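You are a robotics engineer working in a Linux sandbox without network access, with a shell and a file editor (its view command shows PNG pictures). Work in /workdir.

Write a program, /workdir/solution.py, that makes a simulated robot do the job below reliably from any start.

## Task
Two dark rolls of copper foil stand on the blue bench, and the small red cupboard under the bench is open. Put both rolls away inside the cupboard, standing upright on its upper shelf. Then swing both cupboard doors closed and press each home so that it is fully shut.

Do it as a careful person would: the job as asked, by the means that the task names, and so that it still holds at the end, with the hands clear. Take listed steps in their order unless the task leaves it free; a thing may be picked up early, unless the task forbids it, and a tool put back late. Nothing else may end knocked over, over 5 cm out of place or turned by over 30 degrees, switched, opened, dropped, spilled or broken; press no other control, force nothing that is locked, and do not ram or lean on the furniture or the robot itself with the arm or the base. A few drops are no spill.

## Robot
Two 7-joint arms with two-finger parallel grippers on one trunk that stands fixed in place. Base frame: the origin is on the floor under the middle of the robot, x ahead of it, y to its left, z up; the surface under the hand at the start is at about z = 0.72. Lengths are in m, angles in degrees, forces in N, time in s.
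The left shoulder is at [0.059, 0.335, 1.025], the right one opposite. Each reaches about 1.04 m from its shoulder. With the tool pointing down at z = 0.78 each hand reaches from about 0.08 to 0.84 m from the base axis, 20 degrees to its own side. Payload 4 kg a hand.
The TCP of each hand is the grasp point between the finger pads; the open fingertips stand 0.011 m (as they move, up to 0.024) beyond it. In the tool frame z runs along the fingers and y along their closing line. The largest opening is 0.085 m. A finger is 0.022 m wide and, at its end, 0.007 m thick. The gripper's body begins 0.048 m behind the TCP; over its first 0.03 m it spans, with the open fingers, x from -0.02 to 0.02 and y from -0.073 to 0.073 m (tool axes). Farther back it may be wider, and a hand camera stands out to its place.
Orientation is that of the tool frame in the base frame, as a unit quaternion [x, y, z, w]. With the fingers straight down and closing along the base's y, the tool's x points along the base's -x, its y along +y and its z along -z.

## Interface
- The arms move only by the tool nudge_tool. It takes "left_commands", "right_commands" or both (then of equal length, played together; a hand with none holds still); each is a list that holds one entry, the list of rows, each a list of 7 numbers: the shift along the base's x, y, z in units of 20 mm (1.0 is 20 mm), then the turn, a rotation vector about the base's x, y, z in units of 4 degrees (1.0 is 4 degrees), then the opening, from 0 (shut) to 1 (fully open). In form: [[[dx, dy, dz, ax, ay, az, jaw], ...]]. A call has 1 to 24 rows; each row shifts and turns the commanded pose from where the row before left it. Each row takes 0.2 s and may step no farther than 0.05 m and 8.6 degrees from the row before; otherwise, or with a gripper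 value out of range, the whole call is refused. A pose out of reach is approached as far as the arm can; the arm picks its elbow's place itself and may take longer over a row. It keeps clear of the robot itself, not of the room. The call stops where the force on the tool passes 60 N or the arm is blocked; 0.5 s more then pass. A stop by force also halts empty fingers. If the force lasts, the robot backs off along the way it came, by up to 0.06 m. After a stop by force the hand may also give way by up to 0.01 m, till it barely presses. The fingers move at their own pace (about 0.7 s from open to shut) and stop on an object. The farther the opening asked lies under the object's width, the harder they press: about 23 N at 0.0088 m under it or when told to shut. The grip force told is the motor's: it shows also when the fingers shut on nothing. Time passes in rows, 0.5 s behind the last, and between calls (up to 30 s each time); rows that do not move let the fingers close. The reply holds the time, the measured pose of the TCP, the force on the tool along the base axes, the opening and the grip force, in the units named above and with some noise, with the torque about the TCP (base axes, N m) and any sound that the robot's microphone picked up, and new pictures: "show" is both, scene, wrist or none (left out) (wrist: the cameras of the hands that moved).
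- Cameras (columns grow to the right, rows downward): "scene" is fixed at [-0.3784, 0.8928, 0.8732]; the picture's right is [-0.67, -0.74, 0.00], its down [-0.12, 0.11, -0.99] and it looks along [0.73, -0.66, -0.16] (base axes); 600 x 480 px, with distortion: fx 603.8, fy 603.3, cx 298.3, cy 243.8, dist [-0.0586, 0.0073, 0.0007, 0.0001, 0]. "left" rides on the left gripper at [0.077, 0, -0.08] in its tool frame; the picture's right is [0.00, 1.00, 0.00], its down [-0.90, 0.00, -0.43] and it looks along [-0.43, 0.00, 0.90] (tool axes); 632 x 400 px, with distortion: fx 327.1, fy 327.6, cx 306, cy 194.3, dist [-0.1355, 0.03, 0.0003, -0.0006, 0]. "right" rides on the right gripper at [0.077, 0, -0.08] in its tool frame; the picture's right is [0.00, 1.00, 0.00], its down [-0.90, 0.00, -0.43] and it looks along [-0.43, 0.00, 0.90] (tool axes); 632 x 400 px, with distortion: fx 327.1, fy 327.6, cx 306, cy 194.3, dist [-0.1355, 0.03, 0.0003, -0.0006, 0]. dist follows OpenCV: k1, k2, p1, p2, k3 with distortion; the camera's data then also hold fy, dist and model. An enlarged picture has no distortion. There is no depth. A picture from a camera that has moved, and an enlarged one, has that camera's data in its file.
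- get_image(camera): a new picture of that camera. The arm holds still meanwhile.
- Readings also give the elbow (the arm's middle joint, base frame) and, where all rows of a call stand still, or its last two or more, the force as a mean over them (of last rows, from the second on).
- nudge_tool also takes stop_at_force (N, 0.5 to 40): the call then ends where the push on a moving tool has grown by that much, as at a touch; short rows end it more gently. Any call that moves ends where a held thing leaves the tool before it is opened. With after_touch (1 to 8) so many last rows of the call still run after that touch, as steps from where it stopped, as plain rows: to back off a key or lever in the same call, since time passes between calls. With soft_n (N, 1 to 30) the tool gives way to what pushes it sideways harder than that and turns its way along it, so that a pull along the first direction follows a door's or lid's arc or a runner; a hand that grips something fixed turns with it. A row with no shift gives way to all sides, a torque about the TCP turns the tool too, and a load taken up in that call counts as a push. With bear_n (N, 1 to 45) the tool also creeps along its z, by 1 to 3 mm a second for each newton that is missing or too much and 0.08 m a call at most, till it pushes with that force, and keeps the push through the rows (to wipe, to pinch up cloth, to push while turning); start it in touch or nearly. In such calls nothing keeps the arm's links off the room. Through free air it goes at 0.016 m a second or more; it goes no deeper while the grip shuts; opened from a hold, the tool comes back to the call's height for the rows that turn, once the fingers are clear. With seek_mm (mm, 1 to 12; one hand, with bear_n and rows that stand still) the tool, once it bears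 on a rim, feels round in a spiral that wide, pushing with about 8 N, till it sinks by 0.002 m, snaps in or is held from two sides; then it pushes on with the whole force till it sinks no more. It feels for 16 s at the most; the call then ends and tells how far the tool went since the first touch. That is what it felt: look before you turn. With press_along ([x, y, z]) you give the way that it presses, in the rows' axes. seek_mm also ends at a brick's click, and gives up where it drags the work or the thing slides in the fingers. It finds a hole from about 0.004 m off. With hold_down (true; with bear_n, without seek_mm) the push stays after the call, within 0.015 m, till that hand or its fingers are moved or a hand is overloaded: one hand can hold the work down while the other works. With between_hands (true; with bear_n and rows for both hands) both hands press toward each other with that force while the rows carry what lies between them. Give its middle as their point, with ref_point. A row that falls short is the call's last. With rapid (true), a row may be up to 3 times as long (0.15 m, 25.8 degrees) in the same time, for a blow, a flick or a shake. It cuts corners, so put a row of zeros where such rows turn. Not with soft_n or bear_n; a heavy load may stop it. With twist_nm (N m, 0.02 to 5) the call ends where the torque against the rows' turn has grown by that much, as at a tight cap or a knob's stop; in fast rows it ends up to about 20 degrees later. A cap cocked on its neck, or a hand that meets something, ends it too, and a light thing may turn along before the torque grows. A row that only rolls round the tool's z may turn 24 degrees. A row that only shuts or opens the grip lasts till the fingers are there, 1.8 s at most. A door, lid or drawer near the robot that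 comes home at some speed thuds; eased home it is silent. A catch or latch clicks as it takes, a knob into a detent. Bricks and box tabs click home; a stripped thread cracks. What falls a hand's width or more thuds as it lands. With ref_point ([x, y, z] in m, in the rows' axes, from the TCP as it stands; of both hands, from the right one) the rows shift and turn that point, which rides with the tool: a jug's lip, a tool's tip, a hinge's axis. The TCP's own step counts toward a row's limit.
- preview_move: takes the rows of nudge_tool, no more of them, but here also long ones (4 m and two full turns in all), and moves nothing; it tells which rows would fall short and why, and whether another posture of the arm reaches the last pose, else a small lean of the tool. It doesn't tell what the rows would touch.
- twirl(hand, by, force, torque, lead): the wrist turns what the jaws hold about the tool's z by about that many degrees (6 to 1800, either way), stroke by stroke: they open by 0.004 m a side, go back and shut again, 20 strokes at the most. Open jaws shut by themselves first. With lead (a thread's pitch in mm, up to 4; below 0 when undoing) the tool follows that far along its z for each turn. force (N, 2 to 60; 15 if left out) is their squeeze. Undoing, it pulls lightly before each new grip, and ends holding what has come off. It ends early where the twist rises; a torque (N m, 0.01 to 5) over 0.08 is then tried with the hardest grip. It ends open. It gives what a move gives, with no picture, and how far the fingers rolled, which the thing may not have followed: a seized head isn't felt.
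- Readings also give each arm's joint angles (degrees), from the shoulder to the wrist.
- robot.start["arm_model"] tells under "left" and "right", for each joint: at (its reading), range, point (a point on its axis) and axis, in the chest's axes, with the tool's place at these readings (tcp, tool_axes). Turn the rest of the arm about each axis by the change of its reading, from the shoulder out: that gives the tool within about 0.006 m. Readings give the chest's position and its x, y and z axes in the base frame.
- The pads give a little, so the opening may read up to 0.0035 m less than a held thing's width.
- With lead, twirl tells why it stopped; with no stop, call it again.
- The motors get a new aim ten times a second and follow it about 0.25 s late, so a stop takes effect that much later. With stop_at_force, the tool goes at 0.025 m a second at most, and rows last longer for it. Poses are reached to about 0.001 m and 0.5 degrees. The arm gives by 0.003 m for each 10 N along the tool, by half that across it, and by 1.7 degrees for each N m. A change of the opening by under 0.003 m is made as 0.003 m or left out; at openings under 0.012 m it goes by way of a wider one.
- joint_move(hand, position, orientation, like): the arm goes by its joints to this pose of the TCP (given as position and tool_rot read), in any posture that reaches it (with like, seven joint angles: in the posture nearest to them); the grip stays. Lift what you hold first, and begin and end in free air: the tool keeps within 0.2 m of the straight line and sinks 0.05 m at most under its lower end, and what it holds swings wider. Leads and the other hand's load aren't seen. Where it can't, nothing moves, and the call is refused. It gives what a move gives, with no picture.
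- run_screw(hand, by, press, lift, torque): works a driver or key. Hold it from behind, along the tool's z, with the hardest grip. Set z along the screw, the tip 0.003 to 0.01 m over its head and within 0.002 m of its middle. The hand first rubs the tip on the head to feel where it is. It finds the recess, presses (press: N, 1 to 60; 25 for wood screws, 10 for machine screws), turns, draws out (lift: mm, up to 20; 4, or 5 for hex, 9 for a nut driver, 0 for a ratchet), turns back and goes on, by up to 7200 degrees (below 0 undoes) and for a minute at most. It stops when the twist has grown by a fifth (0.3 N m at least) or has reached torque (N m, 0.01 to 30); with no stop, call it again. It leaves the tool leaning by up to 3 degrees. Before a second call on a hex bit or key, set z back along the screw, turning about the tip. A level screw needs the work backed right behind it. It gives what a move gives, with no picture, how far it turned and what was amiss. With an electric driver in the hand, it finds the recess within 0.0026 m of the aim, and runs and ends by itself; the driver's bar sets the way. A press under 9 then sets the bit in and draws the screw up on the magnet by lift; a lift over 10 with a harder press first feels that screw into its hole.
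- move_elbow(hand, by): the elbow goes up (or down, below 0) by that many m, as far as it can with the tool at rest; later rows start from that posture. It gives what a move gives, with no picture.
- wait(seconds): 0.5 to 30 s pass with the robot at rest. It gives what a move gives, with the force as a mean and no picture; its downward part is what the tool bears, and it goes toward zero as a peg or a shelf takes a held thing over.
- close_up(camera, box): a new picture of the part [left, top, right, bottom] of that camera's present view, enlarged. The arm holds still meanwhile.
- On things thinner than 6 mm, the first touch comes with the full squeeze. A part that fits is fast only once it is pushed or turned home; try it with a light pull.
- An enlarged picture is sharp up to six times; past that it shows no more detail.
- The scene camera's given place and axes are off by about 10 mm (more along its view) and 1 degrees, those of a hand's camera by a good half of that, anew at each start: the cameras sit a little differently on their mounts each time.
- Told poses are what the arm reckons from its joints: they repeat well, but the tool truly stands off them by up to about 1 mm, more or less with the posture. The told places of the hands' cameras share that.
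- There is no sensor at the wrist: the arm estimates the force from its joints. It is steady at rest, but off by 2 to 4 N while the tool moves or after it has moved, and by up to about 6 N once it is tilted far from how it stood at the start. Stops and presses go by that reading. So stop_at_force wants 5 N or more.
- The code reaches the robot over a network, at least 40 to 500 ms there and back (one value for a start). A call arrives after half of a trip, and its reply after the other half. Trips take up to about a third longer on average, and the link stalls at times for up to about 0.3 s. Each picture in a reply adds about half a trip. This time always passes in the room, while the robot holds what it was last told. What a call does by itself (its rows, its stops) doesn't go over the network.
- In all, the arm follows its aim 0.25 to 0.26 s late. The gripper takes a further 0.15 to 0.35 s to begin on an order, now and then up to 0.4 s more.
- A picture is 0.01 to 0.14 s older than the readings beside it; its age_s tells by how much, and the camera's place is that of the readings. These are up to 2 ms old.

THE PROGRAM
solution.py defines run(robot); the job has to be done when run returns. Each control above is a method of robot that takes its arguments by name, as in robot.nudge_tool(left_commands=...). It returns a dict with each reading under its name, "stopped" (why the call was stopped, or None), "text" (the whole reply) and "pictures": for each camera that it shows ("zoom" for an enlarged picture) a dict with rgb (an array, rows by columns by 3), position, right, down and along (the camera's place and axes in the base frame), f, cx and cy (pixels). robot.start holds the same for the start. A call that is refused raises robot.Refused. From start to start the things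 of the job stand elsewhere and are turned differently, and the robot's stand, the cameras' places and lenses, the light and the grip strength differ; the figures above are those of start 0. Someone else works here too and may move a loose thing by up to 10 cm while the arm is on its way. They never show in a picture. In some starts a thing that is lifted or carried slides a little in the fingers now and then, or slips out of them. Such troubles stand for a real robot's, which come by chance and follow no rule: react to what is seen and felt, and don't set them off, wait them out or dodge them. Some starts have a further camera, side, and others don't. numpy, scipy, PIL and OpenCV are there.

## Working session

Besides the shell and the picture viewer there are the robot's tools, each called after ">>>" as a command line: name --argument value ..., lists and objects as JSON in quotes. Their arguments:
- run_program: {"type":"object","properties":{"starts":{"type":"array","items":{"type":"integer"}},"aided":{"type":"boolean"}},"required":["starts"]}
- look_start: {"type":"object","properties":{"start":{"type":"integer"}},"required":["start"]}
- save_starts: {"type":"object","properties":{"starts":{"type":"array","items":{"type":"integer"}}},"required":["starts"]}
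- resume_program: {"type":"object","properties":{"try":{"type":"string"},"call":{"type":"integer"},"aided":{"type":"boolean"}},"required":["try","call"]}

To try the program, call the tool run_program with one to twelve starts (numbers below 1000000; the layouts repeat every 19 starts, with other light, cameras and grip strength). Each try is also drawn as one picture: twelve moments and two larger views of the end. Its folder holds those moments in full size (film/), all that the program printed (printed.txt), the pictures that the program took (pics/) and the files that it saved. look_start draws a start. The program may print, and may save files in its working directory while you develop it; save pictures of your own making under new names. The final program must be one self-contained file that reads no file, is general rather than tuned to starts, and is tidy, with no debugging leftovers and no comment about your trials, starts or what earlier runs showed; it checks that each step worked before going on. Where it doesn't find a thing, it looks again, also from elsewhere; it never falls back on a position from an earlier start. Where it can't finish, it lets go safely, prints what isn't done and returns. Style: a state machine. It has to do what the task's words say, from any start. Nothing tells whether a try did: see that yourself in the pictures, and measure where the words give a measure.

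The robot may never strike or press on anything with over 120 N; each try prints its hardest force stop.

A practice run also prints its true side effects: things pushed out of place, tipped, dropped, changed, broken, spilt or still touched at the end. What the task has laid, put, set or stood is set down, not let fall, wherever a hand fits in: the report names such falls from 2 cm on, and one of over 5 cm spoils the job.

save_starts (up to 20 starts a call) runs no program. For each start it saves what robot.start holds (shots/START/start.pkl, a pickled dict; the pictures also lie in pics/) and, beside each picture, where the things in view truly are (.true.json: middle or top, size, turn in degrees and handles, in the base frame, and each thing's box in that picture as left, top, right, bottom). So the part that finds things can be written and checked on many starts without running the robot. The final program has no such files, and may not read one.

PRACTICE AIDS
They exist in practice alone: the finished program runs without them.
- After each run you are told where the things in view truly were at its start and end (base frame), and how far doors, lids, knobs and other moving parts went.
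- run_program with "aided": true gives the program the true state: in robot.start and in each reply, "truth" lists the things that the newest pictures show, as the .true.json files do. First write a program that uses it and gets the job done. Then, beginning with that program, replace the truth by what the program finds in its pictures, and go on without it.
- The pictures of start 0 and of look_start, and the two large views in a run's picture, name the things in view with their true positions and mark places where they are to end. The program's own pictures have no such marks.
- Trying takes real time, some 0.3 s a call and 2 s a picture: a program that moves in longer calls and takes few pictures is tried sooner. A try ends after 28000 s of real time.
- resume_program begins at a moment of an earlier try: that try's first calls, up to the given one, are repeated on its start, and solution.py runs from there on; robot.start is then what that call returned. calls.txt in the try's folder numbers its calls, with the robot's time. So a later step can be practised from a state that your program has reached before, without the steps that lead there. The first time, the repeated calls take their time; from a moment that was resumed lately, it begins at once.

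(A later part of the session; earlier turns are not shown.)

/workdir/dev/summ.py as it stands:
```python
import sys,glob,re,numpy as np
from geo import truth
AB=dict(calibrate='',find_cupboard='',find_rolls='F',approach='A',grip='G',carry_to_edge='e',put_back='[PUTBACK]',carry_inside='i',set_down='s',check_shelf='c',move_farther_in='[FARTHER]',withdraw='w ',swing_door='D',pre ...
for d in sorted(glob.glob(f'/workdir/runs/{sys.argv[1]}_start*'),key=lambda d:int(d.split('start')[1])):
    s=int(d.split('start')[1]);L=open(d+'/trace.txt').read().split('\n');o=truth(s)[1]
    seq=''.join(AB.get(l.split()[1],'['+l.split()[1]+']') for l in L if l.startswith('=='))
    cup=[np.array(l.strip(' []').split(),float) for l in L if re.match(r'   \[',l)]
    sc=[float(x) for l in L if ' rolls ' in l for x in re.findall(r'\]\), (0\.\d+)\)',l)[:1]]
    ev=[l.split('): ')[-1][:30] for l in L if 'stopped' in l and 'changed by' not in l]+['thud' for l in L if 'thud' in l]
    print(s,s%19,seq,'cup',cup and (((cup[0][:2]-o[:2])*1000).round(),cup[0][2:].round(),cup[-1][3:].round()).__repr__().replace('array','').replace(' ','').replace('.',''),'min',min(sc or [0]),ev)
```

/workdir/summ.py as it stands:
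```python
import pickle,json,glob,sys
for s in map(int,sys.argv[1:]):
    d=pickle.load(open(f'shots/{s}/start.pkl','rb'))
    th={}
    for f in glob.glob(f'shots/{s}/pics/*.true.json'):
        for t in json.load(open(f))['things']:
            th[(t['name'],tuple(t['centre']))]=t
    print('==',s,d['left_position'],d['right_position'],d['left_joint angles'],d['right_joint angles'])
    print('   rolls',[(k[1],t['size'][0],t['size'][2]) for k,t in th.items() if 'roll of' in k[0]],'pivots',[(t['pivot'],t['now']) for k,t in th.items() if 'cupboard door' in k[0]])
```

>>> run_program --starts '[20,22,27,29,34,35,37,28]'

```text
start 20: the program ran to its end; ended at 242 s after 88 calls; force stops 0; side effects: none; picture: runs/009_start20/film.png
truly, at the start (base frame, m): roll of copper foil middle [0.63, 0.249, 0.762], turned 121.0 degrees; top red cupboard shelf top [0.812, -0.03, 0.352], turned -90.0 degrees; roll of copper foil middle [0.699, -0.057, 0.762], turned -172.0 degrees; left red cupboard door middle [0.483, 0.172, 0.341], turned to 100.0 degrees (shut 0.0, open 105.0); right red cupboard door middle [0.483, -0.232, 0.341], turned to 100.0 degrees (shut 0.0, open 105.0); masking tape middle [0.66, 0.119, 0.652], turned -77.0 degrees; gasket pick middle [0.807, 0.298, 0.728], turned -86.0 degrees; gasket ring middle [0.825, 0.15, 0.728]; gasket ring middle [0.822, 0.07, 0.727]; masking tape middle [0.66, -0.048, 0.652], turned -78.0 degrees; gasket tray middle [0.865, 0.07, 0.731], turned -90.0 degrees; bench scale tare button middle [0.804, -0.345, 0.739], slid to -0.0 (shut 0.0, open 0.002); gasket ring middle [0.905, 0.144, 0.728]; white rag middle [0.795, 0.512, 0.724], its own corners [[0.808, 0.594, 0.728], [0.852, 0.449,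 0.722], [0.768, 0.44, 0.724], [0.733, 0.562, 0.723]], 91% lying open
truly, at the end (base frame, m): left red cupboard door middle [0.589, 0.067, 0.341], turned to -0.0 degrees (shut 0.0, open 105.0); right red cupboard door middle [0.589, -0.127, 0.341], turned to -0.0 degrees (shut 0.0, open 105.0); trimmed flask shell middle [0.662, 0.806, 0.903], turned 60.0 degrees; untrimmed flask shell middle [0.852, -0.563, 0.903], turned -110.0 degrees
truly, parts that move: left red cupboard door turns from 0 (shut) to 105 (open) degrees: 100 at the start, -0 to 100 on the way, -0 at the end; right red cupboard door turns from 0 (shut) to 105 (open) degrees: 100 at the start, 0 to 100 on the way, -0 at the end; bench scale tare button slides from 0 (shut) to 2 (open) mm: -0 at the start, -0 to -0 on the way, -0 at the end; stamp button of the foil press slides from 0 (shut) to 6 (open) mm: -0 at the start, -0 to -0 on the way, -0 at the end; dwell switch of the foil press turns from 0 (shut) to 90 (open) degrees: 0 at the start, 0 to 0 on the way, 0 at the end; power switch of the foil press turns from 0 (shut) to 90 (open) degrees: 90 at the start, 90 to 90 on the way, 90 at the end
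Both rolls stowed, both doors shut.

start 22: the program ran to its end; ended at 265 s after 102 calls; force stops 0; side effects: none; picture: runs/009_start22/film.png
truly, at the start (base frame, m): roll of copper foil middle [0.679, 0.151, 0.762], turned -19.0 degrees; roll of copper foil middle [0.632, -0.116, 0.762], turned -41.0 degrees; left red cupboard door middle [0.533, 0.222, 0.341], turned to 100.0 degrees (shut 0.0, open 105.0); right red cupboard door middle [0.533, -0.182, 0.341], turned to 100.0 degrees (shut 0.0, open 105.0); gasket pick middle [0.857, 0.348, 0.728], turned -86.0 degrees; gasket ring middle [0.875, 0.2, 0.728]; bench scale tare button middle [0.854, -0.295, 0.739], slid to -0.0 (shut 0.0, open 0.002); gasket ring middle [0.872, 0.12, 0.727]
truly, at the end (base frame, m): left red cupboard door middle [0.639, 0.117, 0.341], turned to -0.0 degrees (shut 0.0, open 105.0); right red cupboard door middle [0.639, -0.077, 0.341], turned to -0.0 degrees (shut 0.0, open 105.0); trimmed flask shell middle [0.712, 0.856, 0.903], turned 60.0 degrees
truly, parts that move: left red cupboard door turns from 0 (shut) to 105 (open) degrees: 100 at the start, -0 to 100 on the way, -0 at the end; right red cupboard door turns from 0 (shut) to 105 (open) degrees: 100 at the start, 0 to 100 on the way, -0 at the end; bench scale tare button slides from 0 (shut) to 2 (open) mm: -0 at the start, -0 to -0 on the way, -0 at the end; stop button of the foil press slides from 0 (shut) to 6 (open) mm: -0 at the start, -0 to -0 on the way, -0 at the end; stamp button of the foil press slides from 0 (shut) to 6 (open) mm: -0 at the start, -0 to -0 on the way, -0 at the end; dwell switch of the foil press turns from 0 (shut) to 90 (open) degrees: 0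 at the start, 0 to 0 on the way, 0 at the end; heat switch of the foil press turns from 0 (shut) to 90 (open) degrees: 90 at the start, 90 to 90 on the way, 90 at the end; power switch of the foil press turns from 0 (shut) to 90 (open) degrees: 90 at the start, 90 to 90 on the way, 90 at the end
Both rolls stowed, both doors shut.

start 27: the program ran to its end; ended at 255 s after 86 calls; force stops 0; side effects: none; picture: runs/009_start27/film.png
truly, at the start (base frame, m): roll of copper foil middle [0.688, 0.174, 0.762], turned -58.0 degrees; roll of copper foil middle [0.61, -0.129, 0.762], turned -66.0 degrees; left red cupboard door middle [0.483, 0.172, 0.341], turned to 100.0 degrees (shut 0.0, open 105.0); right red cupboard door middle [0.483, -0.232, 0.341], turned to 100.0 degrees (shut 0.0, open 105.0); gasket ring middle [0.825, 0.15, 0.728]; gasket ring middle [0.822, 0.07, 0.727]; gasket pick middle [0.807, 0.298, 0.728], turned -86.0 degrees; gasket ring middle [0.829, -0.008, 0.727]; bench scale tare button middle [0.804, -0.345, 0.739], slid to -0.0 (shut 0.0, open 0.002); gasket tray middle [0.865, 0.07, 0.731], turned -90.0 degrees; gasket ring middle [0.905, 0.144, 0.728]; gasket ring middle [0.901, 0.064, 0.727]; pliers middle [0.872, -0.133, 0.728], turned 5.0 degrees; bench scale middle [0.89, -0.29, 0.729], turned -90.0 degrees; power switch of the foil press middle [0.984, 0.155, 0.785], turned to 90.0 degrees (shut 0.0, open 90.0); heat switch of the foil press middle [0.984, 0.085, 0.785], turned to 90.0 degrees (shut 0.0, open 90.0)
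truly, at the end (base frame, m): roll of copper foil middle [0.681, 0.045, 0.394], turned -62.0 degrees; roll of copper foil middle [0.68, -0.095, 0.394], turned -65.0 degrees; left red cupboard door middle [0.589, 0.067, 0.341], turned to -0.0 degrees (shut 0.0, open 105.0); right red cupboard door middle [0.589, -0.127, 0.341], turned to -0.0 degrees (shut 0.0, open 105.0); trimmed flask shell middle [0.662, 0.806, 0.903], turned 60.0 degrees; sprue middle [0.86, -0.54, 1.102], turned -110.0 degrees; untrimmed flask shell middle [0.852, -0.563, 0.903], turned -110.0 degrees
truly, parts that move: left red cupboard door turns from 0 (shut) to 105 (open) degrees: 100 at the start, -0 to 100 on the way, -0 at the end; right red cupboard door turns from 0 (shut) to 105 (open) degrees: 100 at the start, 0 to 100 on the way, -0 at the end; bench scale tare button slides from 0 (shut) to 2 (open) mm: -0 at the start, -0 to -0 on the way, -0 at the end; power switch of the foil press turns from 0 (shut) to 90 (open) degrees: 90 at the start, 90 to 90 on the way, 90 at the end; heat switch of the foil press turns from 0 (shut) to 90 (open) degrees: 90 at the start, 90 to 90 on the way, 90 at the end; stop button of the foil press slides from 0 (shut) to 6 (open) mm: -0 at the start, -0 to -0 on the way, -0 at the end; stamp button of the foil press slides from 0 (shut) to 6 (open) mm: -0 at the start, -0 to -0 on the way, -0 at the end; dwell switch of the foil press turns from 0 (shut) to 90 (open) degrees: 0 at the start, 0 to 0 on the way, 0 at the end
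Both rolls stowed, both doors shut.

start 29: the program ran to its end; ended at 290 s after 108 calls; force stops 0; side effects: none; picture: runs/009_start29/film.png
truly, at the start (base frame, m): roll of copper foil middle [0.627, -0.046, 0.762], turned 86.0 degrees; roll of copper foil middle [0.687, -0.307, 0.762], turned -163.0 degrees; left red cupboard door middle [0.533, 0.172, 0.341], turned to 100.0 degrees (shut 0.0, open 105.0); right red cupboard door middle [0.533, -0.232, 0.341], turned to 100.0 degrees (shut 0.0, open 105.0); bench scale tare button middle [0.854, -0.345, 0.739], slid to -0.0 (shut 0.0, open 0.002); pliers middle [0.922, -0.133, 0.728], turned 5.0 degrees; gasket ring middle [0.875, 0.15, 0.728]; bench scale middle [0.94, -0.29, 0.729], turned -90.0 degrees; gasket ring middle [0.872, 0.07, 0.727]; gasket pick middle [0.857, 0.298, 0.728], turned -86.0 degrees; untrimmed flask shell middle [0.902, -0.563, 0.903], turned -110.0 degrees; gasket ring middle [0.879, -0.008, 0.727]
truly, at the end (base frame, m): left red cupboard door middle [0.639, 0.067, 0.341], turned to -0.0 degrees (shut 0.0, open 105.0); right red cupboard door middle [0.639, -0.127, 0.341], turned to -0.0 degrees (shut 0.0, open 105.0); trimmed flask shell middle [0.712, 0.806, 0.903], turned 60.0 degrees
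truly, parts that move: left red cupboard door turns from 0 (shut) to 105 (open) degrees: 100 at the start, -0 to 100 on the way, -0 at the end; right red cupboard door turns from 0 (shut) to 105 (open) degrees: 100 at the start, 0 to 100 on the way, -0 at the end; bench scale tare button slides from 0 (shut) to 2 (open) mm: -0 at the start, -0 to -0 on the way, -0 at the end; stamp button of the foil press slides from 0 (shut) to 6 (open) mm: -0 at the start, -0 to -0 on the way, -0 at the end; dwell switch of the foil press turns from 0 (shut) to 90 (open) degrees: 0 at the start, 0 to 0 on the way, 0 at the end; stop button of the foil press slides from 0 (shut) to 6 (open) mm: -0 at the start, -0 to -0 on the way, -0 at the end
Both rolls stowed, both doors shut.

start 34: the program ran to its end; ended at 282 s after 100 calls; force stops 0; side effects: none; picture: runs/009_start34/film.png
truly, at the start (base frame, m): roll of copper foil middle [0.656, 0.273, 0.762], turned -5.0 degrees; roll of copper foil middle [0.608, 0.028, 0.762], turned 173.0 degrees; left red cupboard door middle [0.483, 0.172, 0.341], turned to 100.0 degrees (shut 0.0, open 105.0); right red cupboard door middle [0.483, -0.232, 0.341], turned to 100.0 degrees (shut 0.0, open 105.0); gasket pick middle [0.807, 0.298, 0.728], turned -86.0 degrees; gasket ring middle [0.825, 0.15, 0.728]; white rag middle [0.795, 0.512, 0.724], its own corners [[0.808, 0.594, 0.728], [0.852, 0.449, 0.722], [0.768, 0.439, 0.724], [0.733, 0.562, 0.723]], 91% lying open; gasket ring middle [0.829, -0.008, 0.727]; gasket ring middle [0.822, 0.07, 0.727]; pliers middle [0.872, -0.133, 0.728], turned 5.0 degrees; gasket ring middle [0.905, 0.144, 0.728]; gasket tray middle [0.865, 0.07, 0.731], turned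 -90.0 degrees
truly, at the end (base frame, m): left red cupboard door middle [0.589, 0.067, 0.341], turned to -0.0 degrees (shut 0.0, open 105.0); right red cupboard door middle [0.589, -0.127, 0.341], turned to -0.0 degrees (shut 0.0, open 105.0); untrimmed flask shell middle [0.852, -0.563, 0.903], turned -110.0 degrees
truly, parts that move: left red cupboard door turns from 0 (shut) to 105 (open) degrees: 100 at the start, -0 to 100 on the way, -0 at the end; right red cupboard door turns from 0 (shut) to 105 (open) degrees: 100 at the start, 0 to 100 on the way, -0 at the end; dwell switch of the foil press turns from 0 (shut) to 90 (open) degrees: 0 at the start, 0 to 0 on the way, 0 at the end; heat switch of the foil press turns from 0 (shut) to 90 (open) degrees: 90 at the start, 90 to 90 on the way, 90 at the end; stamp button of the foil press slides from 0 (shut) to 6 (open) mm: -0 at the start, -0 to -0 on the way, -0 at the end; bench scale tare button slides from 0 (shut) to 2 (open) mm: -0 at the start, -0 to -0 on the way, -0 at the end; power switch of the foil press turns from 0 (shut) to 90 (open) degrees: 90 at the start, 90 to 90 on the way, 90 at the end
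Both rolls stowed, both doors shut.

start 35: the program ran to its end; ended at 234 s after 85 calls; force stops 0; side effects: none; picture: runs/009_start35/film.png
truly, at the start (base frame, m): roll of copper foil middle [0.756, 0.257, 0.762], turned 55.0 degrees; roll of copper foil middle [0.649, -0.253, 0.762], turned 103.0 degrees; left red cupboard door middle [0.533, 0.272, 0.341], turned to 100.0 degrees (shut 0.0, open 105.0); right red cupboard door middle [0.533, -0.132, 0.341], turned to 100.0 degrees (shut 0.0, open 105.0); gasket pick middle [0.857, 0.398, 0.728], turned -86.0 degrees; bench scale tare button middle [0.854, -0.245, 0.739], slid to -0.0 (shut 0.0, open 0.002); gasket ring middle [0.875, 0.25, 0.728]
truly, at the end (base frame, m): left red cupboard door middle [0.639, 0.167, 0.341], turned to -0.0 degrees (shut 0.0, open 105.0); right red cupboard door middle [0.639, -0.027, 0.341], turned to -0.0 degrees (shut 0.0, open 105.0); trimmed flask shell middle [0.712, 0.906, 0.903], turned 60.0 degrees
truly, parts that move: left red cupboard door turns from 0 (shut) to 105 (open) degrees: 100 at the start, -0 to 100 on the way, -0 at the end; right red cupboard door turns from 0 (shut) to 105 (open) degrees: 100 at the start, 0 to 100 on the way, -0 at the end; bench scale tare button slides from 0 (shut) to 2 (open) mm: -0 at the start, -0 to -0 on the way, -0 at the end; power switch of the foil press turns from 0 (shut) to 90 (open) degrees: 90 at the start, 90 to 90 on the way, 90 at the end; heat switch of the foil press turns from 0 (shut) to 90 (open) degrees: 90 at the start, 90 to 90 on the way, 90 at the end; dwell switch of the foil press turns from 0 (shut) to 90 (open) degrees: 0 at the start, 0 to 0 on the way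, 0 at the end; stamp button of the foil press slides from 0 (shut) to 6 (open) mm: -0 at the start, -0 to -0 on the way, -0 at the end; stop button of the foil press slides from 0 (shut) to 6 (open) mm: -0 at the start, -0 to -0 on the way, -0 at the end
Both rolls stowed, both doors shut.

start 37: the program ran to its end; ended at 262 s after 85 calls; force stops 0; side effects: none; picture: runs/009_start37/film.png
truly, at the start (base frame, m): roll of copper foil middle [0.814, 0.049, 0.762], turned -153.0 degrees; roll of copper foil middle [0.634, -0.007, 0.762], turned -178.0 degrees; left red cupboard door middle [0.583, 0.272, 0.341], turned to 100.0 degrees (shut 0.0, open 105.0); right red cupboard door middle [0.583, -0.132, 0.341], turned to 100.0 degrees (shut 0.0, open 105.0)
truly, at the end (base frame, m): left red cupboard door middle [0.689, 0.167, 0.341], turned to -0.0 degrees (shut 0.0, open 105.0); right red cupboard door middle [0.689, -0.027, 0.341], turned to -0.0 degrees (shut 0.0, open 105.0)
truly, parts that move: left red cupboard door turns from 0 (shut) to 105 (open) degrees: 100 at the start, -0 to 100 on the way, -0 at the end; right red cupboard door turns from 0 (shut) to 105 (open) degrees: 100 at the start, 0 to 100 on the way, -0 at the end; bench scale tare button slides from 0 (shut) to 2 (open) mm: -0 at the start, -0 to -0 on the way, -0 at the end; dwell switch of the foil press turns from 0 (shut) to 90 (open) degrees: 0 at the start, 0 to 0 on the way, 0 at the end; stamp button of the foil press slides from 0 (shut) to 6 (open) mm: -0 at the start, -0 to -0 on the way, -0 at the end; stop button of the foil press slides from 0 (shut) to 6 (open) mm: -0 at the start, -0 to -0 on the way, -0 at the end; heat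 switch of the foil press turns from 0 (shut) to 90 (open) degrees: 90 at the start, 90 to 90 on the way, 90 at the end
Both rolls stowed, both doors shut.

start 28: the program ran to its end; ended at 241 s after 89 calls; force stops 0; side effects: none; picture: runs/009_start28/film.png
truly, at the start (base frame, m): roll of copper foil middle [0.654, 0.06, 0.762], turned -103.0 degrees; roll of copper foil middle [0.538, -0.044, 0.762], turned 145.0 degrees; left red cupboard door middle [0.483, 0.222, 0.341], turned to 100.0 degrees (shut 0.0, open 105.0); right red cupboard door middle [0.483, -0.182, 0.341], turned to 100.0 degrees (shut 0.0, open 105.0); gasket ring middle [0.825, 0.2, 0.728]; gasket ring middle [0.822, 0.12, 0.727]; gasket pick middle [0.807, 0.348, 0.728], turned -86.0 degrees; bench scale tare button middle [0.804, -0.295, 0.739], slid to -0.0 (shut 0.0, open 0.002); gasket ring middle [0.829, 0.042, 0.727]
truly, at the end (base frame, m): left red cupboard door middle [0.589, 0.117, 0.341], turned to -0.0 degrees (shut 0.0, open 105.0); right red cupboard door middle [0.589, -0.077, 0.341], turned to -0.0 degrees (shut 0.0, open 105.0); trimmed flask shell middle [0.662, 0.856, 0.903], turned 60.0 degrees; sprue middle [0.86, -0.49, 1.102], turned -110.0 degrees; untrimmed flask shell middle [0.852, -0.513, 0.903], turned -110.0 degrees
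truly, parts that move: left red cupboard door turns from 0 (shut) to 105 (open) degrees: 100 at the start, -0 to 100 on the way, -0 at the end; right red cupboard door turns from 0 (shut) to 105 (open) degrees: 100 at the start, 0 to 100 on the way, -0 at the end; bench scale tare button slides from 0 (shut) to 2 (open) mm: -0 at the start, -0 to -0 on the way, -0 at the end; dwell switch of the foil press turns from 0 (shut) to 90 (open) degrees: 0 at the start, 0 to 0 on the way, 0 at the end; stamp button of the foil press slides from 0 (shut) to 6 (open) mm: -0 at the start, -0 to -0 on the way, -0 at the end; heat switch of the foil press turns from 0 (shut) to 90 (open) degrees: 90 at the start, 90 to 90 on the way, 90 at the end; power switch of the foil press turns from 0 (shut) to 90 (open) degrees: 90 at the start, 90 to 90 on the way, 90 at the end; stop button of the foil press slides from 0 (shut) to 6 (open) mm: -0 at the start, -0 to -0 on the way, -0 at the end
Both rolls stowed, both doors shut.
```

```bash
cd /workdir && ls && ls dev && wc -l dev/p*.py solution.py && python3 dev/summ.py 009
```

```text
dev
pics
runs
shots
solution.py
start0
summ.py
base0.py
build.sh
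calib.py
dbg.py
e1.py
e2.py
e3.py
geo.py
mont.py
mounts.pkl
o.txt
o1.txt
o2.txt
opt_door.py
opt_stow.py
p0_head.py
p1_view.py
p2_roll.py
p3_arm.py
p4_job.py
seat.py
show.py
sim.py
summ.py
t_chk.py
t_cup.py
t_door.py
t_door2.py
t_held.py
t_mount.py
t_p2.py
t_plan.py
t_red.py
t_roll.py
t_roll2.py
t_roll3.py
t_stress.py
tr.sh
trace.py
v.py
x0.npy
  132 dev/p0_head.py
  110 dev/p1_view.py
   52 dev/p2_roll.py
  305 dev/p3_arm.py
  331 dev/p4_job.py
  976 solution.py
 1906 total
20 1 FAGeiscw FAGeiscw DpkDpk. cup (([-1,-0]),([0,98,101]),([0,0])) min 0.53 []
22 3 FAGe[PUTBACK]w FAGeiscw FAw FAGeiscw DpkDpk. cup (([3,-1]),([0,99,99]),([0,0])) min 0.5 []
27 8 FAGeiscw FAw FAGeiscw DpkDpk. cup (([-0,6]),([-0,99,100]),([0,0])) min 0.49 []
28 9 FAGeiscw FAw FAGeiscw DpkDpk. cup (([2,8]),([-0,99,100]),([0,0])) min 0.51 []
29 10 FAw FAGeiscw FAGe[PUTBACK]w FAGeiscw DpkDpk. cup (([4,-2]),([-0,99,99]),([0,0])) min 0.35 []
34 15 FAw FAGeiscw FAGeiscw DpkDpk. cup (([0,-1]),([1,100,99]),([0,0])) min 0.5 []
35 16 FAGeiscw FAGeiscw DpkDpk. cup (([-0,2]),([-0,98,100]),([0,0])) min 0.55 []
37 18 FAGeiscw FAw FAGeiscw DpkDpk. cup (([-1,-0]),([-0,99,99]),([0,0])) min 0.55 []
```

```bash
cd /workdir && cat dev/p0_head.py dev/p1_view.py
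```

```text
"""Stow two foil rolls on the cupboard's upper shelf, then shut both doors.

Only the hand cameras are used. Lengths are in m, angles in degrees, forces in N.
A pose is a pair: the TCP's position and the tool's rotation matrix.
A roll's place is the middle of its foot.
"""
import itertools
from collections import Counter
from dataclasses import dataclass, replace
from enum import Enum, auto

import cv2
import numpy as np
from scipy.ndimage import map_coordinates
from scipy.optimize import minimize
from scipy.spatial.transform import Rotation

UP = np.array([0.0, 0.0, 1.0])
SIDE = {"left": 1, "right": -1}
OPEN, SHUT = 1.0, 0.0

# A roll: wound foil, with a pale core that stands proud of its top.
ROLL_COUNT = 2
ROLL_RADIUS, ROLL_HEIGHT = 0.030, 0.080
CORE_RADIUS, CORE_BORE, CORE_HEIGHT = 0.015, 0.0125, 0.084

# The furniture's build. Where it stands, and how its doors stand, is measured.
BENCH_TOP, BENCH_UNDERSIDE, BENCH_OVERHANG = 0.72, 0.68, 0.08
SHELF_TOP, SHELF_SETBACK = 0.352, 0.033
CUPBOARD_DEPTH = 0.45
DOOR_WIDTH, DOOR_THICKNESS, DOOR_FOOT, DOOR_TOP = 0.194, 0.018, 0.062, 0.618

# A roll is gripped from the side, at its middle, and carried low over what lies beneath.
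GRIP_PITCH, GRIP_HEIGHT, GRIP_SETBACK = 30.0, 0.045, 0.003
BENCH_LIFT, SHELF_LIFT = 0.015, 0.02
SLOT_DEPTH, SLOT_OFFSET = 0.10, 0.07
CLEARANCE, LEAST_CLEARANCE = 0.018, 0.004
TOUCH_FORCE, GUARD_FORCE, PRESS_FORCE = 7, 12, 15


# ---------------------------------------------------------------- geometry

def turn(axis, angle):
    return Rotation.from_euler(axis, angle, degrees=True).as_matrix()


def aim(pitch, yaw=0.0, roll=0.0):
    """Tool rotation with the fingers `pitch` below level; at no roll the camera is on top."""
    return turn("z", yaw) @ turn("y", 90 + pitch) @ turn("z", 180 + roll)


def heading(yaw):
    return turn("z", yaw)[:, 0]


def norm(vectors):
    return np.linalg.norm(vectors, axis=-1)


def grid(*axes):
    return np.stack(np.meshgrid(*axes), axis=-1).reshape(-1, len(axes))


def span(reach, step):
    return np.arange(-reach, reach + step / 2, step)


def climb(score, start, steps):
    """The parameters near `start` at which `score` peaks."""
    start, steps = np.asarray(start, float), np.asarray(steps, float)
    simplex = np.vstack([np.zeros(len(start)), np.eye(len(start))])
    found = minimize(lambda u: -score(start + u * steps), simplex[0], method="Nelder-Mead",
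                     options={"initial_simplex": simplex, "xatol": 0.02, "fatol": 1e-4})
    return start + found.x * steps


@dataclass
class Box:
    """A box between the corners `low` and `high` of a frame (origin, axes as columns)."""
    origin: np.ndarray
    axes: np.ndarray
    low: tuple
    high: tuple
    padding: float = 0.0

    def corners(self):
        return self.origin + grid(*zip(self.low, self.high)) @ self.axes.T

    def distance(self, points):
        local = (points - self.origin) @ self.axes
        return norm(local - np.clip(local, self.low, self.high)) - self.padding


@dataclass
class Cupboard:
    """The middle of the line between the hinges, the cupboard's turn and each door's angle."""
    x: float
    y: float
    yaw: float
    left: float
    right: float

    def frame(self):
        return np.array([self.x, self.y, 0.0]), turn("z", self.yaw)

    def point(self, depth, across, height):
        origin, axes = self.frame()
        return origin + axes @ (depth, across, height)

    def places(self, depths, reach, height, step):
        """A level grid of points between two depths, and up to `reach` to either side."""
        origin, axes = self.frame()
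        return origin + grid(np.arange(*depths, step), span(reach, step), [height]) @ axes.T

    def local(self, point):
        origin, axes = self.frame()
        return (point - origin) @ axes

    def door_frame(self, hand, angle):
        """The hinge, and the axes along the door, into its outer face and up."""
        side = SIDE[hand]
        inward, along, _ = turn("z", self.yaw - side * angle).T
        return self.point(0, side * DOOR_WIDTH, 0), np.column_stack([-side * along, inward, UP])

    def door(self, hand):
        return Box(*self.door_frame(hand, getattr(self, hand)),
                   (0, 0, DOOR_FOOT), (DOOR_WIDTH, DOOR_THICKNESS, DOOR_TOP))

    def bench(self):
        return Box(*self.frame(), (-BENCH_OVERHANG, -0.8, BENCH_UNDERSIDE), (0.6, 0.8, BENCH_TOP))


# ------------------------------------------------------------------ seeing

class View:
    """A picture with its camera. `mount` shifts the camera's told place, in its own axes."""

    def __init__(self, picture, mount):
        self.matrix = np.array([[picture["f"], 0, picture["cx"]],
                                [0, picture.get("fy", picture["f"]), picture["cy"]], [0, 0, 1]])
        lens = np.array(picture.get("dist", np.zeros(5)), float)
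        self.rgb = cv2.undistort(picture["rgb"].astype(np.float32), self.matrix, lens)
        self.soft = cv2.GaussianBlur(self.rgb, (0, 0), 1.0)
        self.axes = np.array([picture["right"], picture["down"], picture["along"]], float)
        self.origin = np.array(picture["position"], float) + mount @ self.axes
        self.slopes = {}

    def project(self, points):
        """Pixels (column, row) of points in the base frame."""
        rays = (points - self.origin) @ (self.matrix @ self.axes).T
        return rays[..., :2] / np.maximum(rays[..., 2:], 0.01)

    def pixel_size(self, point):
        return norm(point - self.origin) / self.matrix[0, 0]

    @staticmethod
    def sample(image, pixels):
        where = [pixels[..., 1], pixels[..., 0]]
        return [map_coordinates(plane, where, order=1) for plane in np.moveaxis(image, -1, 0)]

    def colours(self, points):
        return self.sample(self.soft, self.project(points))

    def edge_fit(self, curves, blur):
        """How well curves (..., curve, point, xyz) lie on edges of the picture; 1 at best."""
        if blur not in self.slopes:
            soft = cv2.GaussianBlur(np.sqrt(self.rgb + 8), (0, 0), blur)
            dy, dx = np.gradient(soft * blur, axis=(0, 1))
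            self.slopes[blur] = np.stack([dx * dx, dx * dy, dy * dy], axis=-1).sum(axis=2)
        pixels = self.project(curves)
        way = np.diff(pixels, axis=-2)
        u, v = np.moveaxis(way / (norm(way)[..., None] + 1e-9), -1, 0)
        xx, xy, yy = self.sample(self.slopes[blur], pixels[..., :-1, :] + way / 2)
        along = np.sqrt(np.abs(u * u * xx + 2 * u * v * xy + v * v * yy))
        across = np.sqrt(np.abs(xx + yy - along ** 2))
        return ((across - along) / (across + along + 0.3)).mean(axis=(-1, -2))

    def silhouette(self, shown, hiding):
        """The share of each pixel that the boxes `shown` cover behind the boxes `hiding`."""
        mask = np.zeros(self.rgb.shape[:2], np.uint8)
        for boxes, shade in ((shown, 255), (hiding, 0)):
            for box in boxes:
                hull = cv2.convexHull(np.round(self.project(box.corners()) * 16).astype(np.int32))
                cv2.fillConvexPoly(mask, hull, shade, cv2.LINE_AA, 4)
        return mask.astype(np.float32) / 255


def pad_edges(opening):
    """The edges of both finger pads that the hand's camera sees, in tool axes."""
    half, tip, root, thick = 0.011, 0.011, -0.0265, 0.007
    ends = np.array([[(half, 0, root), (half, 0, tip - 0.003)],
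                     [(half, thick, root), (half, thick, tip - 0.003)],
                     [(-half, 0, root), (-half, 0, tip - 0.003)],
                     [(0.007, 0, tip), (-0.007, 0, tip)],
                     [(half, 0, root), (half, thick, root)],
                     [(half - 0.001, 0, tip - 0.001), (half - 0.001, thick, tip - 0.001)]])
    edges = np.linspace(ends[:, 0], ends[:, 1], 7, axis=1) + (0, opening / 2, 0)
    return np.concatenate([edges, edges * (1, -1, 1)])


def find_mount(shots):
    """The camera's shift on its mount, from (picture, pose, opening) shots of the open fingers."""
    seen = [(View(picture, np.zeros(3)), position + pad_edges(opening) @ rotation.T)
            for picture, (position, rotation), opening in shots]

    def score(mount, blur):
        return sum(view.edge_fit(edges - (mount @ view.axes)[..., None, None, :], blur)
                   for view, edges in seen) / len(seen)

    guesses = grid(span(0.016, 0.001), span(0.016, 0.001), span(0.03, 0.002))
    scores = np.concatenate([score(part, 1.5) for part in np.array_split(guesses, 30)])
    mount = climb(lambda m: score(m, 1.0), guesses[np.argmax(scores)], [0.0005, 0.0005, 0.001])
    return mount, score(mount, 1.0)


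def cupboard_match(view, pose):
    """A function that tells how well a Cupboard covers the picture's red paint; 1 at best."""
    r, g, b = np.moveaxis(view.soft, -1, 0)
    redness = (r - g - 1.5 * np.maximum(g - b, 0) - np.maximum(b - g - 0.1 * r, 0)) / (r + 10)
    red = np.clip((redness - 0.05) / 0.1, 0, 1)
    shut_fingers = Box(*pose, (-0.012, -0.012, -0.04), (0.012, 0.012, 0.024))
    painted = red.sum()

    def match(cupboard):
        body = Box(*cupboard.frame(), (0, -0.21, 0.04), (CUPBOARD_DEPTH, 0.21, DOOR_TOP + 0.02))
        mask = view.silhouette([body, cupboard.door("left"), cupboard.door("right")],
                               [cupboard.bench(), shut_fingers])
        return 2 * np.vdot(mask, red) / (mask.sum() + painted + 1)

    return match


def find_cupboard(match):
    """The open cupboard that matches best."""
    guesses = grid(np.arange(0.46, 0.86, 0.03), span(0.3, 0.03), [0], [90], [90])
    best = max(guesses, key=lambda values: match(Cupboard(*values)))
    for scale in (1, -0.5, 0.25, -0.25):
        best = climb(lambda values: match(Cupboard(*values)), best,
                     scale * np.array([0.015, 0.015, 3, 10, 10]))
    return Cupboard(*best)
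```

```bash
cd /workdir && cat dev/p2_roll.py dev/p3_arm.py
```

```text
def circle(radius, height, count=32):
    angles = np.linspace(0, 2 * np.pi, count + 1)
    return np.column_stack([radius * np.cos(angles), radius * np.sin(angles), 0 * angles + height])


ROLL_EDGES = np.array([circle(ROLL_RADIUS, ROLL_HEIGHT), circle(CORE_RADIUS, CORE_HEIGHT),
                       circle(CORE_BORE, CORE_HEIGHT)])


def has_roll_colours(view, places):
    """For each place, whether the picture shows a pale core there amid copper or its glare."""
    r, g, b = view.colours(places[:, None] + circle(0.008, ROLL_HEIGHT, 6))
    core = (r > 0.95 * g) & (g > 0.5 * r) & (b > 0.2 * r) & (b < 0.86 * r)
    r, g, b = view.colours(places[:, None] + circle(0.022, ROLL_HEIGHT, 10))
    foil = (r > 1.1 * np.maximum(g, b)) | (r > 200)
    return (core.mean(axis=1) > 0.6) & (foil.mean(axis=1) > 0.4)


def fit_roll(view, place, free):
    """The place near the given one whose roll fits best, moved along the first `free` axes."""
    moved, fixed = place[:free], place[free:]
    pixel = view.pixel_size(place + ROLL_HEIGHT * UP) * np.array([1, 1, 3])[:free]
    for blur in (2.0, 1.0):
        moved = climb(lambda part: view.edge_fit(np.r_[part, fixed] + ROLL_EDGES, blur),
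                      moved, blur * pixel)
    return np.r_[moved, fixed]


def find_rolls(view, places):
    """The upright rolls that the picture shows among these places, the clearest first."""
    free = 3 if np.ptp(places[:, 2]) > 0.001 else 2
    places = places[has_roll_colours(view, places)]
    places = places[np.argsort(-view.edge_fit(places[:, None, None] + ROLL_EDGES, 2.0))]
    found = []
    while len(places):
        place = fit_roll(view, places[0], free)
        if view.edge_fit(place + ROLL_EDGES, 1.0) > 0.31:
            found = merge(found, [place])
        places = places[norm((places - places[0])[:, :2]) > 1.5 * ROLL_RADIUS]
    return found


def nearest(rolls, place, within):
    """The roll nearest to a place, or None if there is none within that distance."""
    close = [roll for roll in rolls if norm(roll - place) < within]
    return min(close, key=lambda roll: norm(roll - place), default=None)


def merge(rolls, more):
    return rolls + [roll for roll in more if nearest(rolls, roll, 1.5 * ROLL_RADIUS) is None]


# ------------------------------------------------------------------ moving

class Trouble(Exception):
    """A step did not work and cannot be made good."""


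def difference(pose, target):
    """The shift and the rotation vector that lead from one pose to another."""
    return target[0] - pose[0], Rotation.from_matrix(target[1] @ pose[1].T).as_rotvec(degrees=True)


def between(poses, step):
    """Poses on straight lines through the given ones, at most `step` and 8 degrees apart."""
    dense = poses[:1]
    for pose, target in zip(poses, poses[1:]):
        shift, twist = difference(pose, target)
        count = 1 + int(max(norm(shift) / step, norm(twist) / 8))
        for share in np.arange(1, count + 1) / count:
            turned = Rotation.from_rotvec(share * twist, degrees=True).as_matrix()
            dense.append((pose[0] + share * shift, turned @ pose[1]))
    return dense


def rest_of(way, pose):
    """What is left of a way for a tool that stands somewhere along it."""
    gaps = [min(norm(position - pose[0]) for position, _ in between([start, end], 0.01))
            for start, end in zip(way, way[1:])]
    return way[1 + int(np.argmin(gaps)):]


class Chain:
    """One arm's kinematics, and its shape as a set of balls."""

    # x, y, z in tool axes and radius: open fingers, knuckles, body, wrist and camera.
    HAND = np.array(
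        [(0, side * y, z, radius) for side in (1, -1) for y, z, radius in
         ((0.046, 0, 0.013), (0.046, -0.014, 0.013), (0.055, -0.04, 0.02), (0.053, -0.065, 0.022))]
        + [(0, 0, 0, 0.02), (0, 0, -0.075, 0.03), (-0.035, 0, -0.11, 0.025)]
        + [(0, 0, z, 0.042) for z in (-0.1, -0.14, -0.18, -0.22, -0.26)] + [(0, 0, -0.31, 0.052)]
        + [(0.085, 0, -0.097, 0.022)] + [(0.062, y, -0.15, 0.024) for y in (-0.03, 0, 0.03)])
    # Radii from the wrist to the elbow.
    FOREARM = np.r_[np.full(7, 0.045), 0.065]

    def __init__(self, start, hand):
        model, chest = start["arm_model"][hand], np.array(start["chest position"])
        self.side = SIDE[hand]
        self.rest = np.array(model["at"])
        self.low, self.high = np.array(model["range"]).T
        self.points = chest + model["point"]
        self.axes = model["axis"] / norm(model["axis"])[:, None]
        self.tool = chest + model["tcp"], np.array(model["tool_axes"]).T

    def forward(self, joints):
        """The tool's pose, and a point and the direction of each joint's axis."""
        turns = Rotation.from_rotvec(self.axes * (joints - self.rest)[:, None], degrees=True)
        rotation, shift, points, axes = np.eye(3), np.zeros(3), [], []
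        for point, axis, turned in zip(self.points, self.axes, turns.as_matrix()):
            points.append(rotation @ point + shift)
            axes.append(rotation @ axis)
            rotation = rotation @ turned
            shift = points[-1] - rotation @ point
        pose = rotation @ self.tool[0] + shift, rotation @ self.tool[1]
        return pose, np.array(points), np.array(axes)

    def solve(self, target, joints):
        """The nearest joints that reach a pose, and by how much they miss it."""
        for _ in range(40):
            pose, points, axes = self.forward(joints)
            shift, twist = difference(pose, target)
            error = np.r_[shift, 0.3 * np.radians(twist)]
            if norm(error) < 2e-4:
                break
            jacobian = np.vstack([np.cross(axes, pose[0] - points).T, 0.3 * axes.T])
            change = jacobian.T @ np.linalg.solve(jacobian @ jacobian.T + 1e-4 * np.eye(6), error)
            change *= min(1, 0.2 / np.abs(change).max())
            joints = np.clip(joints + np.degrees(change), self.low, self.high)
        return joints, norm(error)

    def posture(self, pose):
        """The joints that reach a pose with the elbow up and the wrist little twisted."""
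        upper, fore, hand = norm(np.diff(np.vstack([self.points[1::2], self.tool[0]]), axis=0))
        x, y, z = wrist = pose[0] - hand * pose[1][:, 2] - self.points[1]
        bend = np.arccos(np.clip((wrist @ wrist - upper**2 - fore**2) / (2 * upper * fore), -1, 0.99))
        rise = np.arctan2(fore * np.sin(bend), upper + fore * np.cos(bend))
        joints = np.degrees([-self.side * np.arctan2(y, x), np.arctan2(np.hypot(x, y), z) - rise,
                             0, bend, 0, 0, 0])
        straight = self.forward(joints)[0][1]
        a, b, c = Rotation.from_matrix(straight.T @ pose[1]).as_euler("ZYZ", degrees=True)
        bent_up = np.array([self.side * a, -b, self.side * c])
        bent_down = (bent_up * (1, -1, 1) + (0, 180, 0)) % 360 - 180
        joints[4:] = min(bent_up, bent_down, key=lambda angles: max(np.abs(angles).max(), 135))
        return self.solve(pose, joints)[0]

    def margin(self, poses, obstacles):
        """The least room to obstacles and to the joints' ends on a way through the poses."""
        def room(centres, radii):
            return min((box.distance(np.array(centres)) - radii).min() for box in obstacles)

        dense = between(poses, 0.03)
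        margin = room([p + self.HAND[:, :3] @ rotation.T for p, rotation in dense], self.HAND[:, 3])
        if margin < 0:
            return margin
        joints, forearm = self.posture(poses[0]), []
        for pose in dense:
            before, (joints, miss) = joints, self.solve(pose, joints)
            if miss > 0.001 or np.abs(joints - before).max() > 16:
                return -np.inf
            margin = min(margin, 0.004 * np.minimum(joints - self.low, self.high - joints).min())
            points = self.forward(joints)[1]
            forearm.append(np.linspace(points[5], points[3], len(self.FOREARM)))
        return min(margin, room(forearm, self.FOREARM))


class Arm:
    """One arm's controls and readings."""

    def __init__(self, robot, hand):
        self.robot, self.hand, self.side = robot, hand, SIDE[hand]
        self.chain = Chain(robot.start, hand)
        self.reply = robot.start
        self.jaw = OPEN
        self.mount = np.zeros(3)
        self.ready = np.array([0.57, 0.22 * self.side, 1.12]), aim(46)
        self.parked = np.array([0.46, 0.58 * self.side, 1.05]), aim(35, 30 * self.side)

    def reading(self, name):
        return np.array(self.reply[f"{self.hand}_{name}"])

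    def pose(self):
        return self.reading("position"), Rotation.from_quat(self.reading("tool_rot")).as_matrix()

    def is_at(self, pose):
        shift, twist = difference(self.pose(), pose)
        return norm(shift) < 0.008 and norm(twist) < 4

    def holds_roll(self):
        return self.jaw == SHUT and self.reading("grip_width") > ROLL_RADIUS

    def nudge(self, rows, **options):
        self.reply = self.robot.nudge_tool(**{f"{self.hand}_commands": [rows]}, **options)
        return self.reply["stopped"]

    def follow(self, poses, step=0.03, **options):
        """Go through the poses on straight lines. Returns why that was stopped, or None."""
        dense = between([self.pose()] + poses, step)
        rows = [np.r_[shift / 0.02, twist / 4, self.jaw].tolist()
                for shift, twist in map(difference, dense, dense[1:])]
        for first in range(0, len(rows), 24):
            stopped = self.nudge(rows[first:first + 24], **options)
            if stopped:
                return stopped
        return None

    def move(self, poses, step=0.03):
        """Go through poses in free air, and insist on arriving."""
        stopped = self.follow(poses, step)
        if not stopped and not self.is_at(poses[-1]):
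            stopped = self.follow(poses[-1:], step / 2)
        if not self.is_at(poses[-1]):
            raise Trouble(f"the {self.hand} hand did not arrive ({stopped or 'out of reach'})")

    def goto(self, pose):
        """Go to a pose high above the bench, and take up the usual posture there."""
        posture = self.chain.posture(pose)
        if self.is_at(pose) and np.abs(posture - self.reading("joint angles")).max() < 8:
            return
        try:
            self.reply = self.robot.joint_move(
                hand=self.hand, position=pose[0].tolist(), like=posture.tolist(),
                orientation=Rotation.from_matrix(pose[1]).as_quat().tolist())
        except self.robot.Refused:
            self.follow([pose])
        if not self.is_at(pose):
            raise Trouble(f"the {self.hand} hand did not arrive ({self.reply['stopped']})")

    def shut(self):
        self.jaw = SHUT
        self.nudge([[0, 0, 0, 0, 0, 0, SHUT]] * 2)

    def open(self):
        self.jaw = OPEN
        for _ in range(3):
            if self.reading("grip_width") > 0.083:
                return
            self.nudge([[0, 0, 0, 0, 0, 0, OPEN]] * 2)
        raise Trouble(f"the {self.hand} hand did not open")

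    def shot(self):
        picture = self.robot.get_image(camera=self.hand)["pictures"][self.hand]
        return picture, self.pose(), float(self.reading("grip_width"))

    def look(self):
        return View(self.shot()[0], self.mount)


# ---------------------------------------------------------------- planning

def obstacles(cupboard, rolls):
    """What an arm has to keep clear of: the robot's trunk, the furniture and these rolls."""
    base, frame, wall = (np.zeros(3), np.eye(3)), cupboard.frame(), DOOR_WIDTH + 0.02
    return [Box(*base, (-0.085, -0.45, 0.68), (0.18, 0.45, 0.74)),
            Box(*base, (-0.1, -0.06, 0), (0.06, 0.06, 1.5)),
            cupboard.bench(), cupboard.door("left"), cupboard.door("right"),
            Box(*frame, (0, -wall, DOOR_TOP), (CUPBOARD_DEPTH, wall, BENCH_UNDERSIDE)),
            Box(*frame, (SHELF_SETBACK, -wall, 0), (CUPBOARD_DEPTH, wall, SHELF_TOP)),
            Box(*frame, (0, DOOR_WIDTH, 0), (CUPBOARD_DEPTH, wall, DOOR_TOP)),
            Box(*frame, (0, -wall, 0), (CUPBOARD_DEPTH, -DOOR_WIDTH, DOOR_TOP))
            ] + [Box(place, np.eye(3), (0, 0, 0), (0, 0, 0.06), ROLL_RADIUS + 0.008)
                 for place in rolls]


@dataclass
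class Route:
    """One hand's way with one roll. `lane` and `slot` lie left of the cupboard's middle."""
    arm: Arm
    cupboard: Cupboard
    place: np.ndarray
    pick_yaw: float
    lane: float
    slot: float
    stow_yaw: float

    def grasp(self, back=0.0, up=0.0):
        position = self.place + (GRIP_HEIGHT + up) * UP - (GRIP_SETBACK + back) * heading(self.pick_yaw)
        return position, aim(GRIP_PITCH, self.pick_yaw)

    def approach(self):
        """Two poses to look at the roll from, the second just above it."""
        return [self.grasp(0.07, 0.17), self.grasp(0.045, 0.085)]

    def passage(self):
        """From the bench's edge, down between the doors, to just above the slot.

        The fingers dip on the way, which keeps the wrist off the robot's trunk.
        """
        high, low = BENCH_TOP + GRIP_HEIGHT + BENCH_LIFT, SHELF_TOP + GRIP_HEIGHT + SHELF_LIFT
        edge = -BENCH_OVERHANG
        depths = (edge + 0.045, edge - 0.048, edge - 0.075, edge - 0.073, edge - 0.053, -0.072, 0.005,
                  SLOT_DEPTH - GRIP_SETBACK)
        heights = (high, *np.linspace(high + 0.003, low + 0.095, 4), low + 0.035, low + 0.009, low)
        mouth = self.slot - 0.09 * np.tan(np.radians(self.stow_yaw))
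        lanes = (self.lane, *np.linspace(self.lane, mouth, 6), self.slot)
        dips = (0, 14, 25, 25, 21, 10, 1, 0)
        yaw = self.cupboard.yaw + self.stow_yaw
        return [(self.cupboard.point(depth, lane, height), aim(GRIP_PITCH + dip, yaw))
                for depth, lane, height, dip in zip(depths, lanes, heights, dips)]

    def way_out(self):
        """From the slot back up, to well above the bench's edge."""
        (brink, level), *way = self.passage()
        return way[::-1] + [(brink + 0.15 * UP - 0.07 * heading(self.cupboard.yaw), level)]

    def margin(self, other_rolls):
        poses = [*self.approach(), self.grasp(), *self.passage(), *self.way_out()]
        return self.arm.chain.margin(poses, obstacles(self.cupboard, other_rolls))


def routes(arm, cupboard, place, slot):
    """The ways by which an arm might take a roll to a slot, each with how awkward it is."""
    side, (depth, across, _) = arm.side, cupboard.local(place)
    bearing = 0.7 * np.degrees(np.arctan2(place[1] - 0.2 * side, place[0]))
    lanes = (-0.02, 0.03, -0.06, np.clip(side * across, -0.13, 0.13), 0.1, -0.11)
    stow_yaws = {-5: 0, -15: 1, 5: 2} if slot * side > 0 else {-20: 6, -30: 7}
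    for swing, lane, stow_yaw in itertools.product(range(-6, 7), lanes, stow_yaws):
        cost = abs(swing) + lanes.index(lane) + stow_yaws[stow_yaw] + 5 * (depth + abs(across))
        yield cost, Route(arm, cupboard, place, bearing - 12 * side * swing,
                          side * lane, slot, side * stow_yaw)


def choose_route(arms, cupboard, waiting, stowed):
    """The least awkward route with room to spare, or else the roomiest."""
    slots = [slot for slot in (SLOT_OFFSET, -SLOT_OFFSET)
             if nearest(stowed, cupboard.point(SLOT_DEPTH, slot, SHELF_TOP), 0.08) is None]
    middle, choices = np.mean(waiting, axis=0)[1], []
    for arm, place, slot in itertools.product(arms, waiting, slots):
        crossing = 3 if arm.side * (place[1] - middle) < 0 else 0
        choices += [(cost + crossing, route) for cost, route in routes(arm, cupboard, place, slot)]
    best, most = None, LEAST_CLEARANCE
    for _, route in sorted(choices, key=lambda choice: choice[0]):
        margin = route.margin([roll for roll in waiting if roll is not route.place] + stowed)
        if margin >= CLEARANCE:
            return route
        if margin > most:
            best, most = route, margin
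    if best is None:
        raise Trouble("there is no free way from a roll to the shelf")
    return best


def door_pose(cupboard, hand, angle, gap=0.0):
    """The shut fingertips `gap` off the outer face of a door at this angle, above its handle."""
    side, share = SIDE[hand], angle / 100
    rotation = aim(22 + 8 * share, cupboard.yaw - side * (32 + 38 * share), 90 * side)
    hinge, axes = cupboard.door_frame(hand, angle)
    tips = hinge + axes @ (DOOR_WIDTH - 0.039, -0.0145 - gap, DOOR_TOP - 0.073 + 0.025 * share)
    return tips - 0.013 * rotation[:, 2], rotation


def above_door(cupboard, hand, pose):
    """The way up from a pose at a door, past the bench's edge."""
    position = pose[0] - 0.02 * heading(cupboard.yaw)
    sideways = aim(25, cupboard.yaw - 85 * SIDE[hand], 90 * SIDE[hand])
    return [(position + rise * UP, sideways) for rise in (0.15, 0.36)]
```

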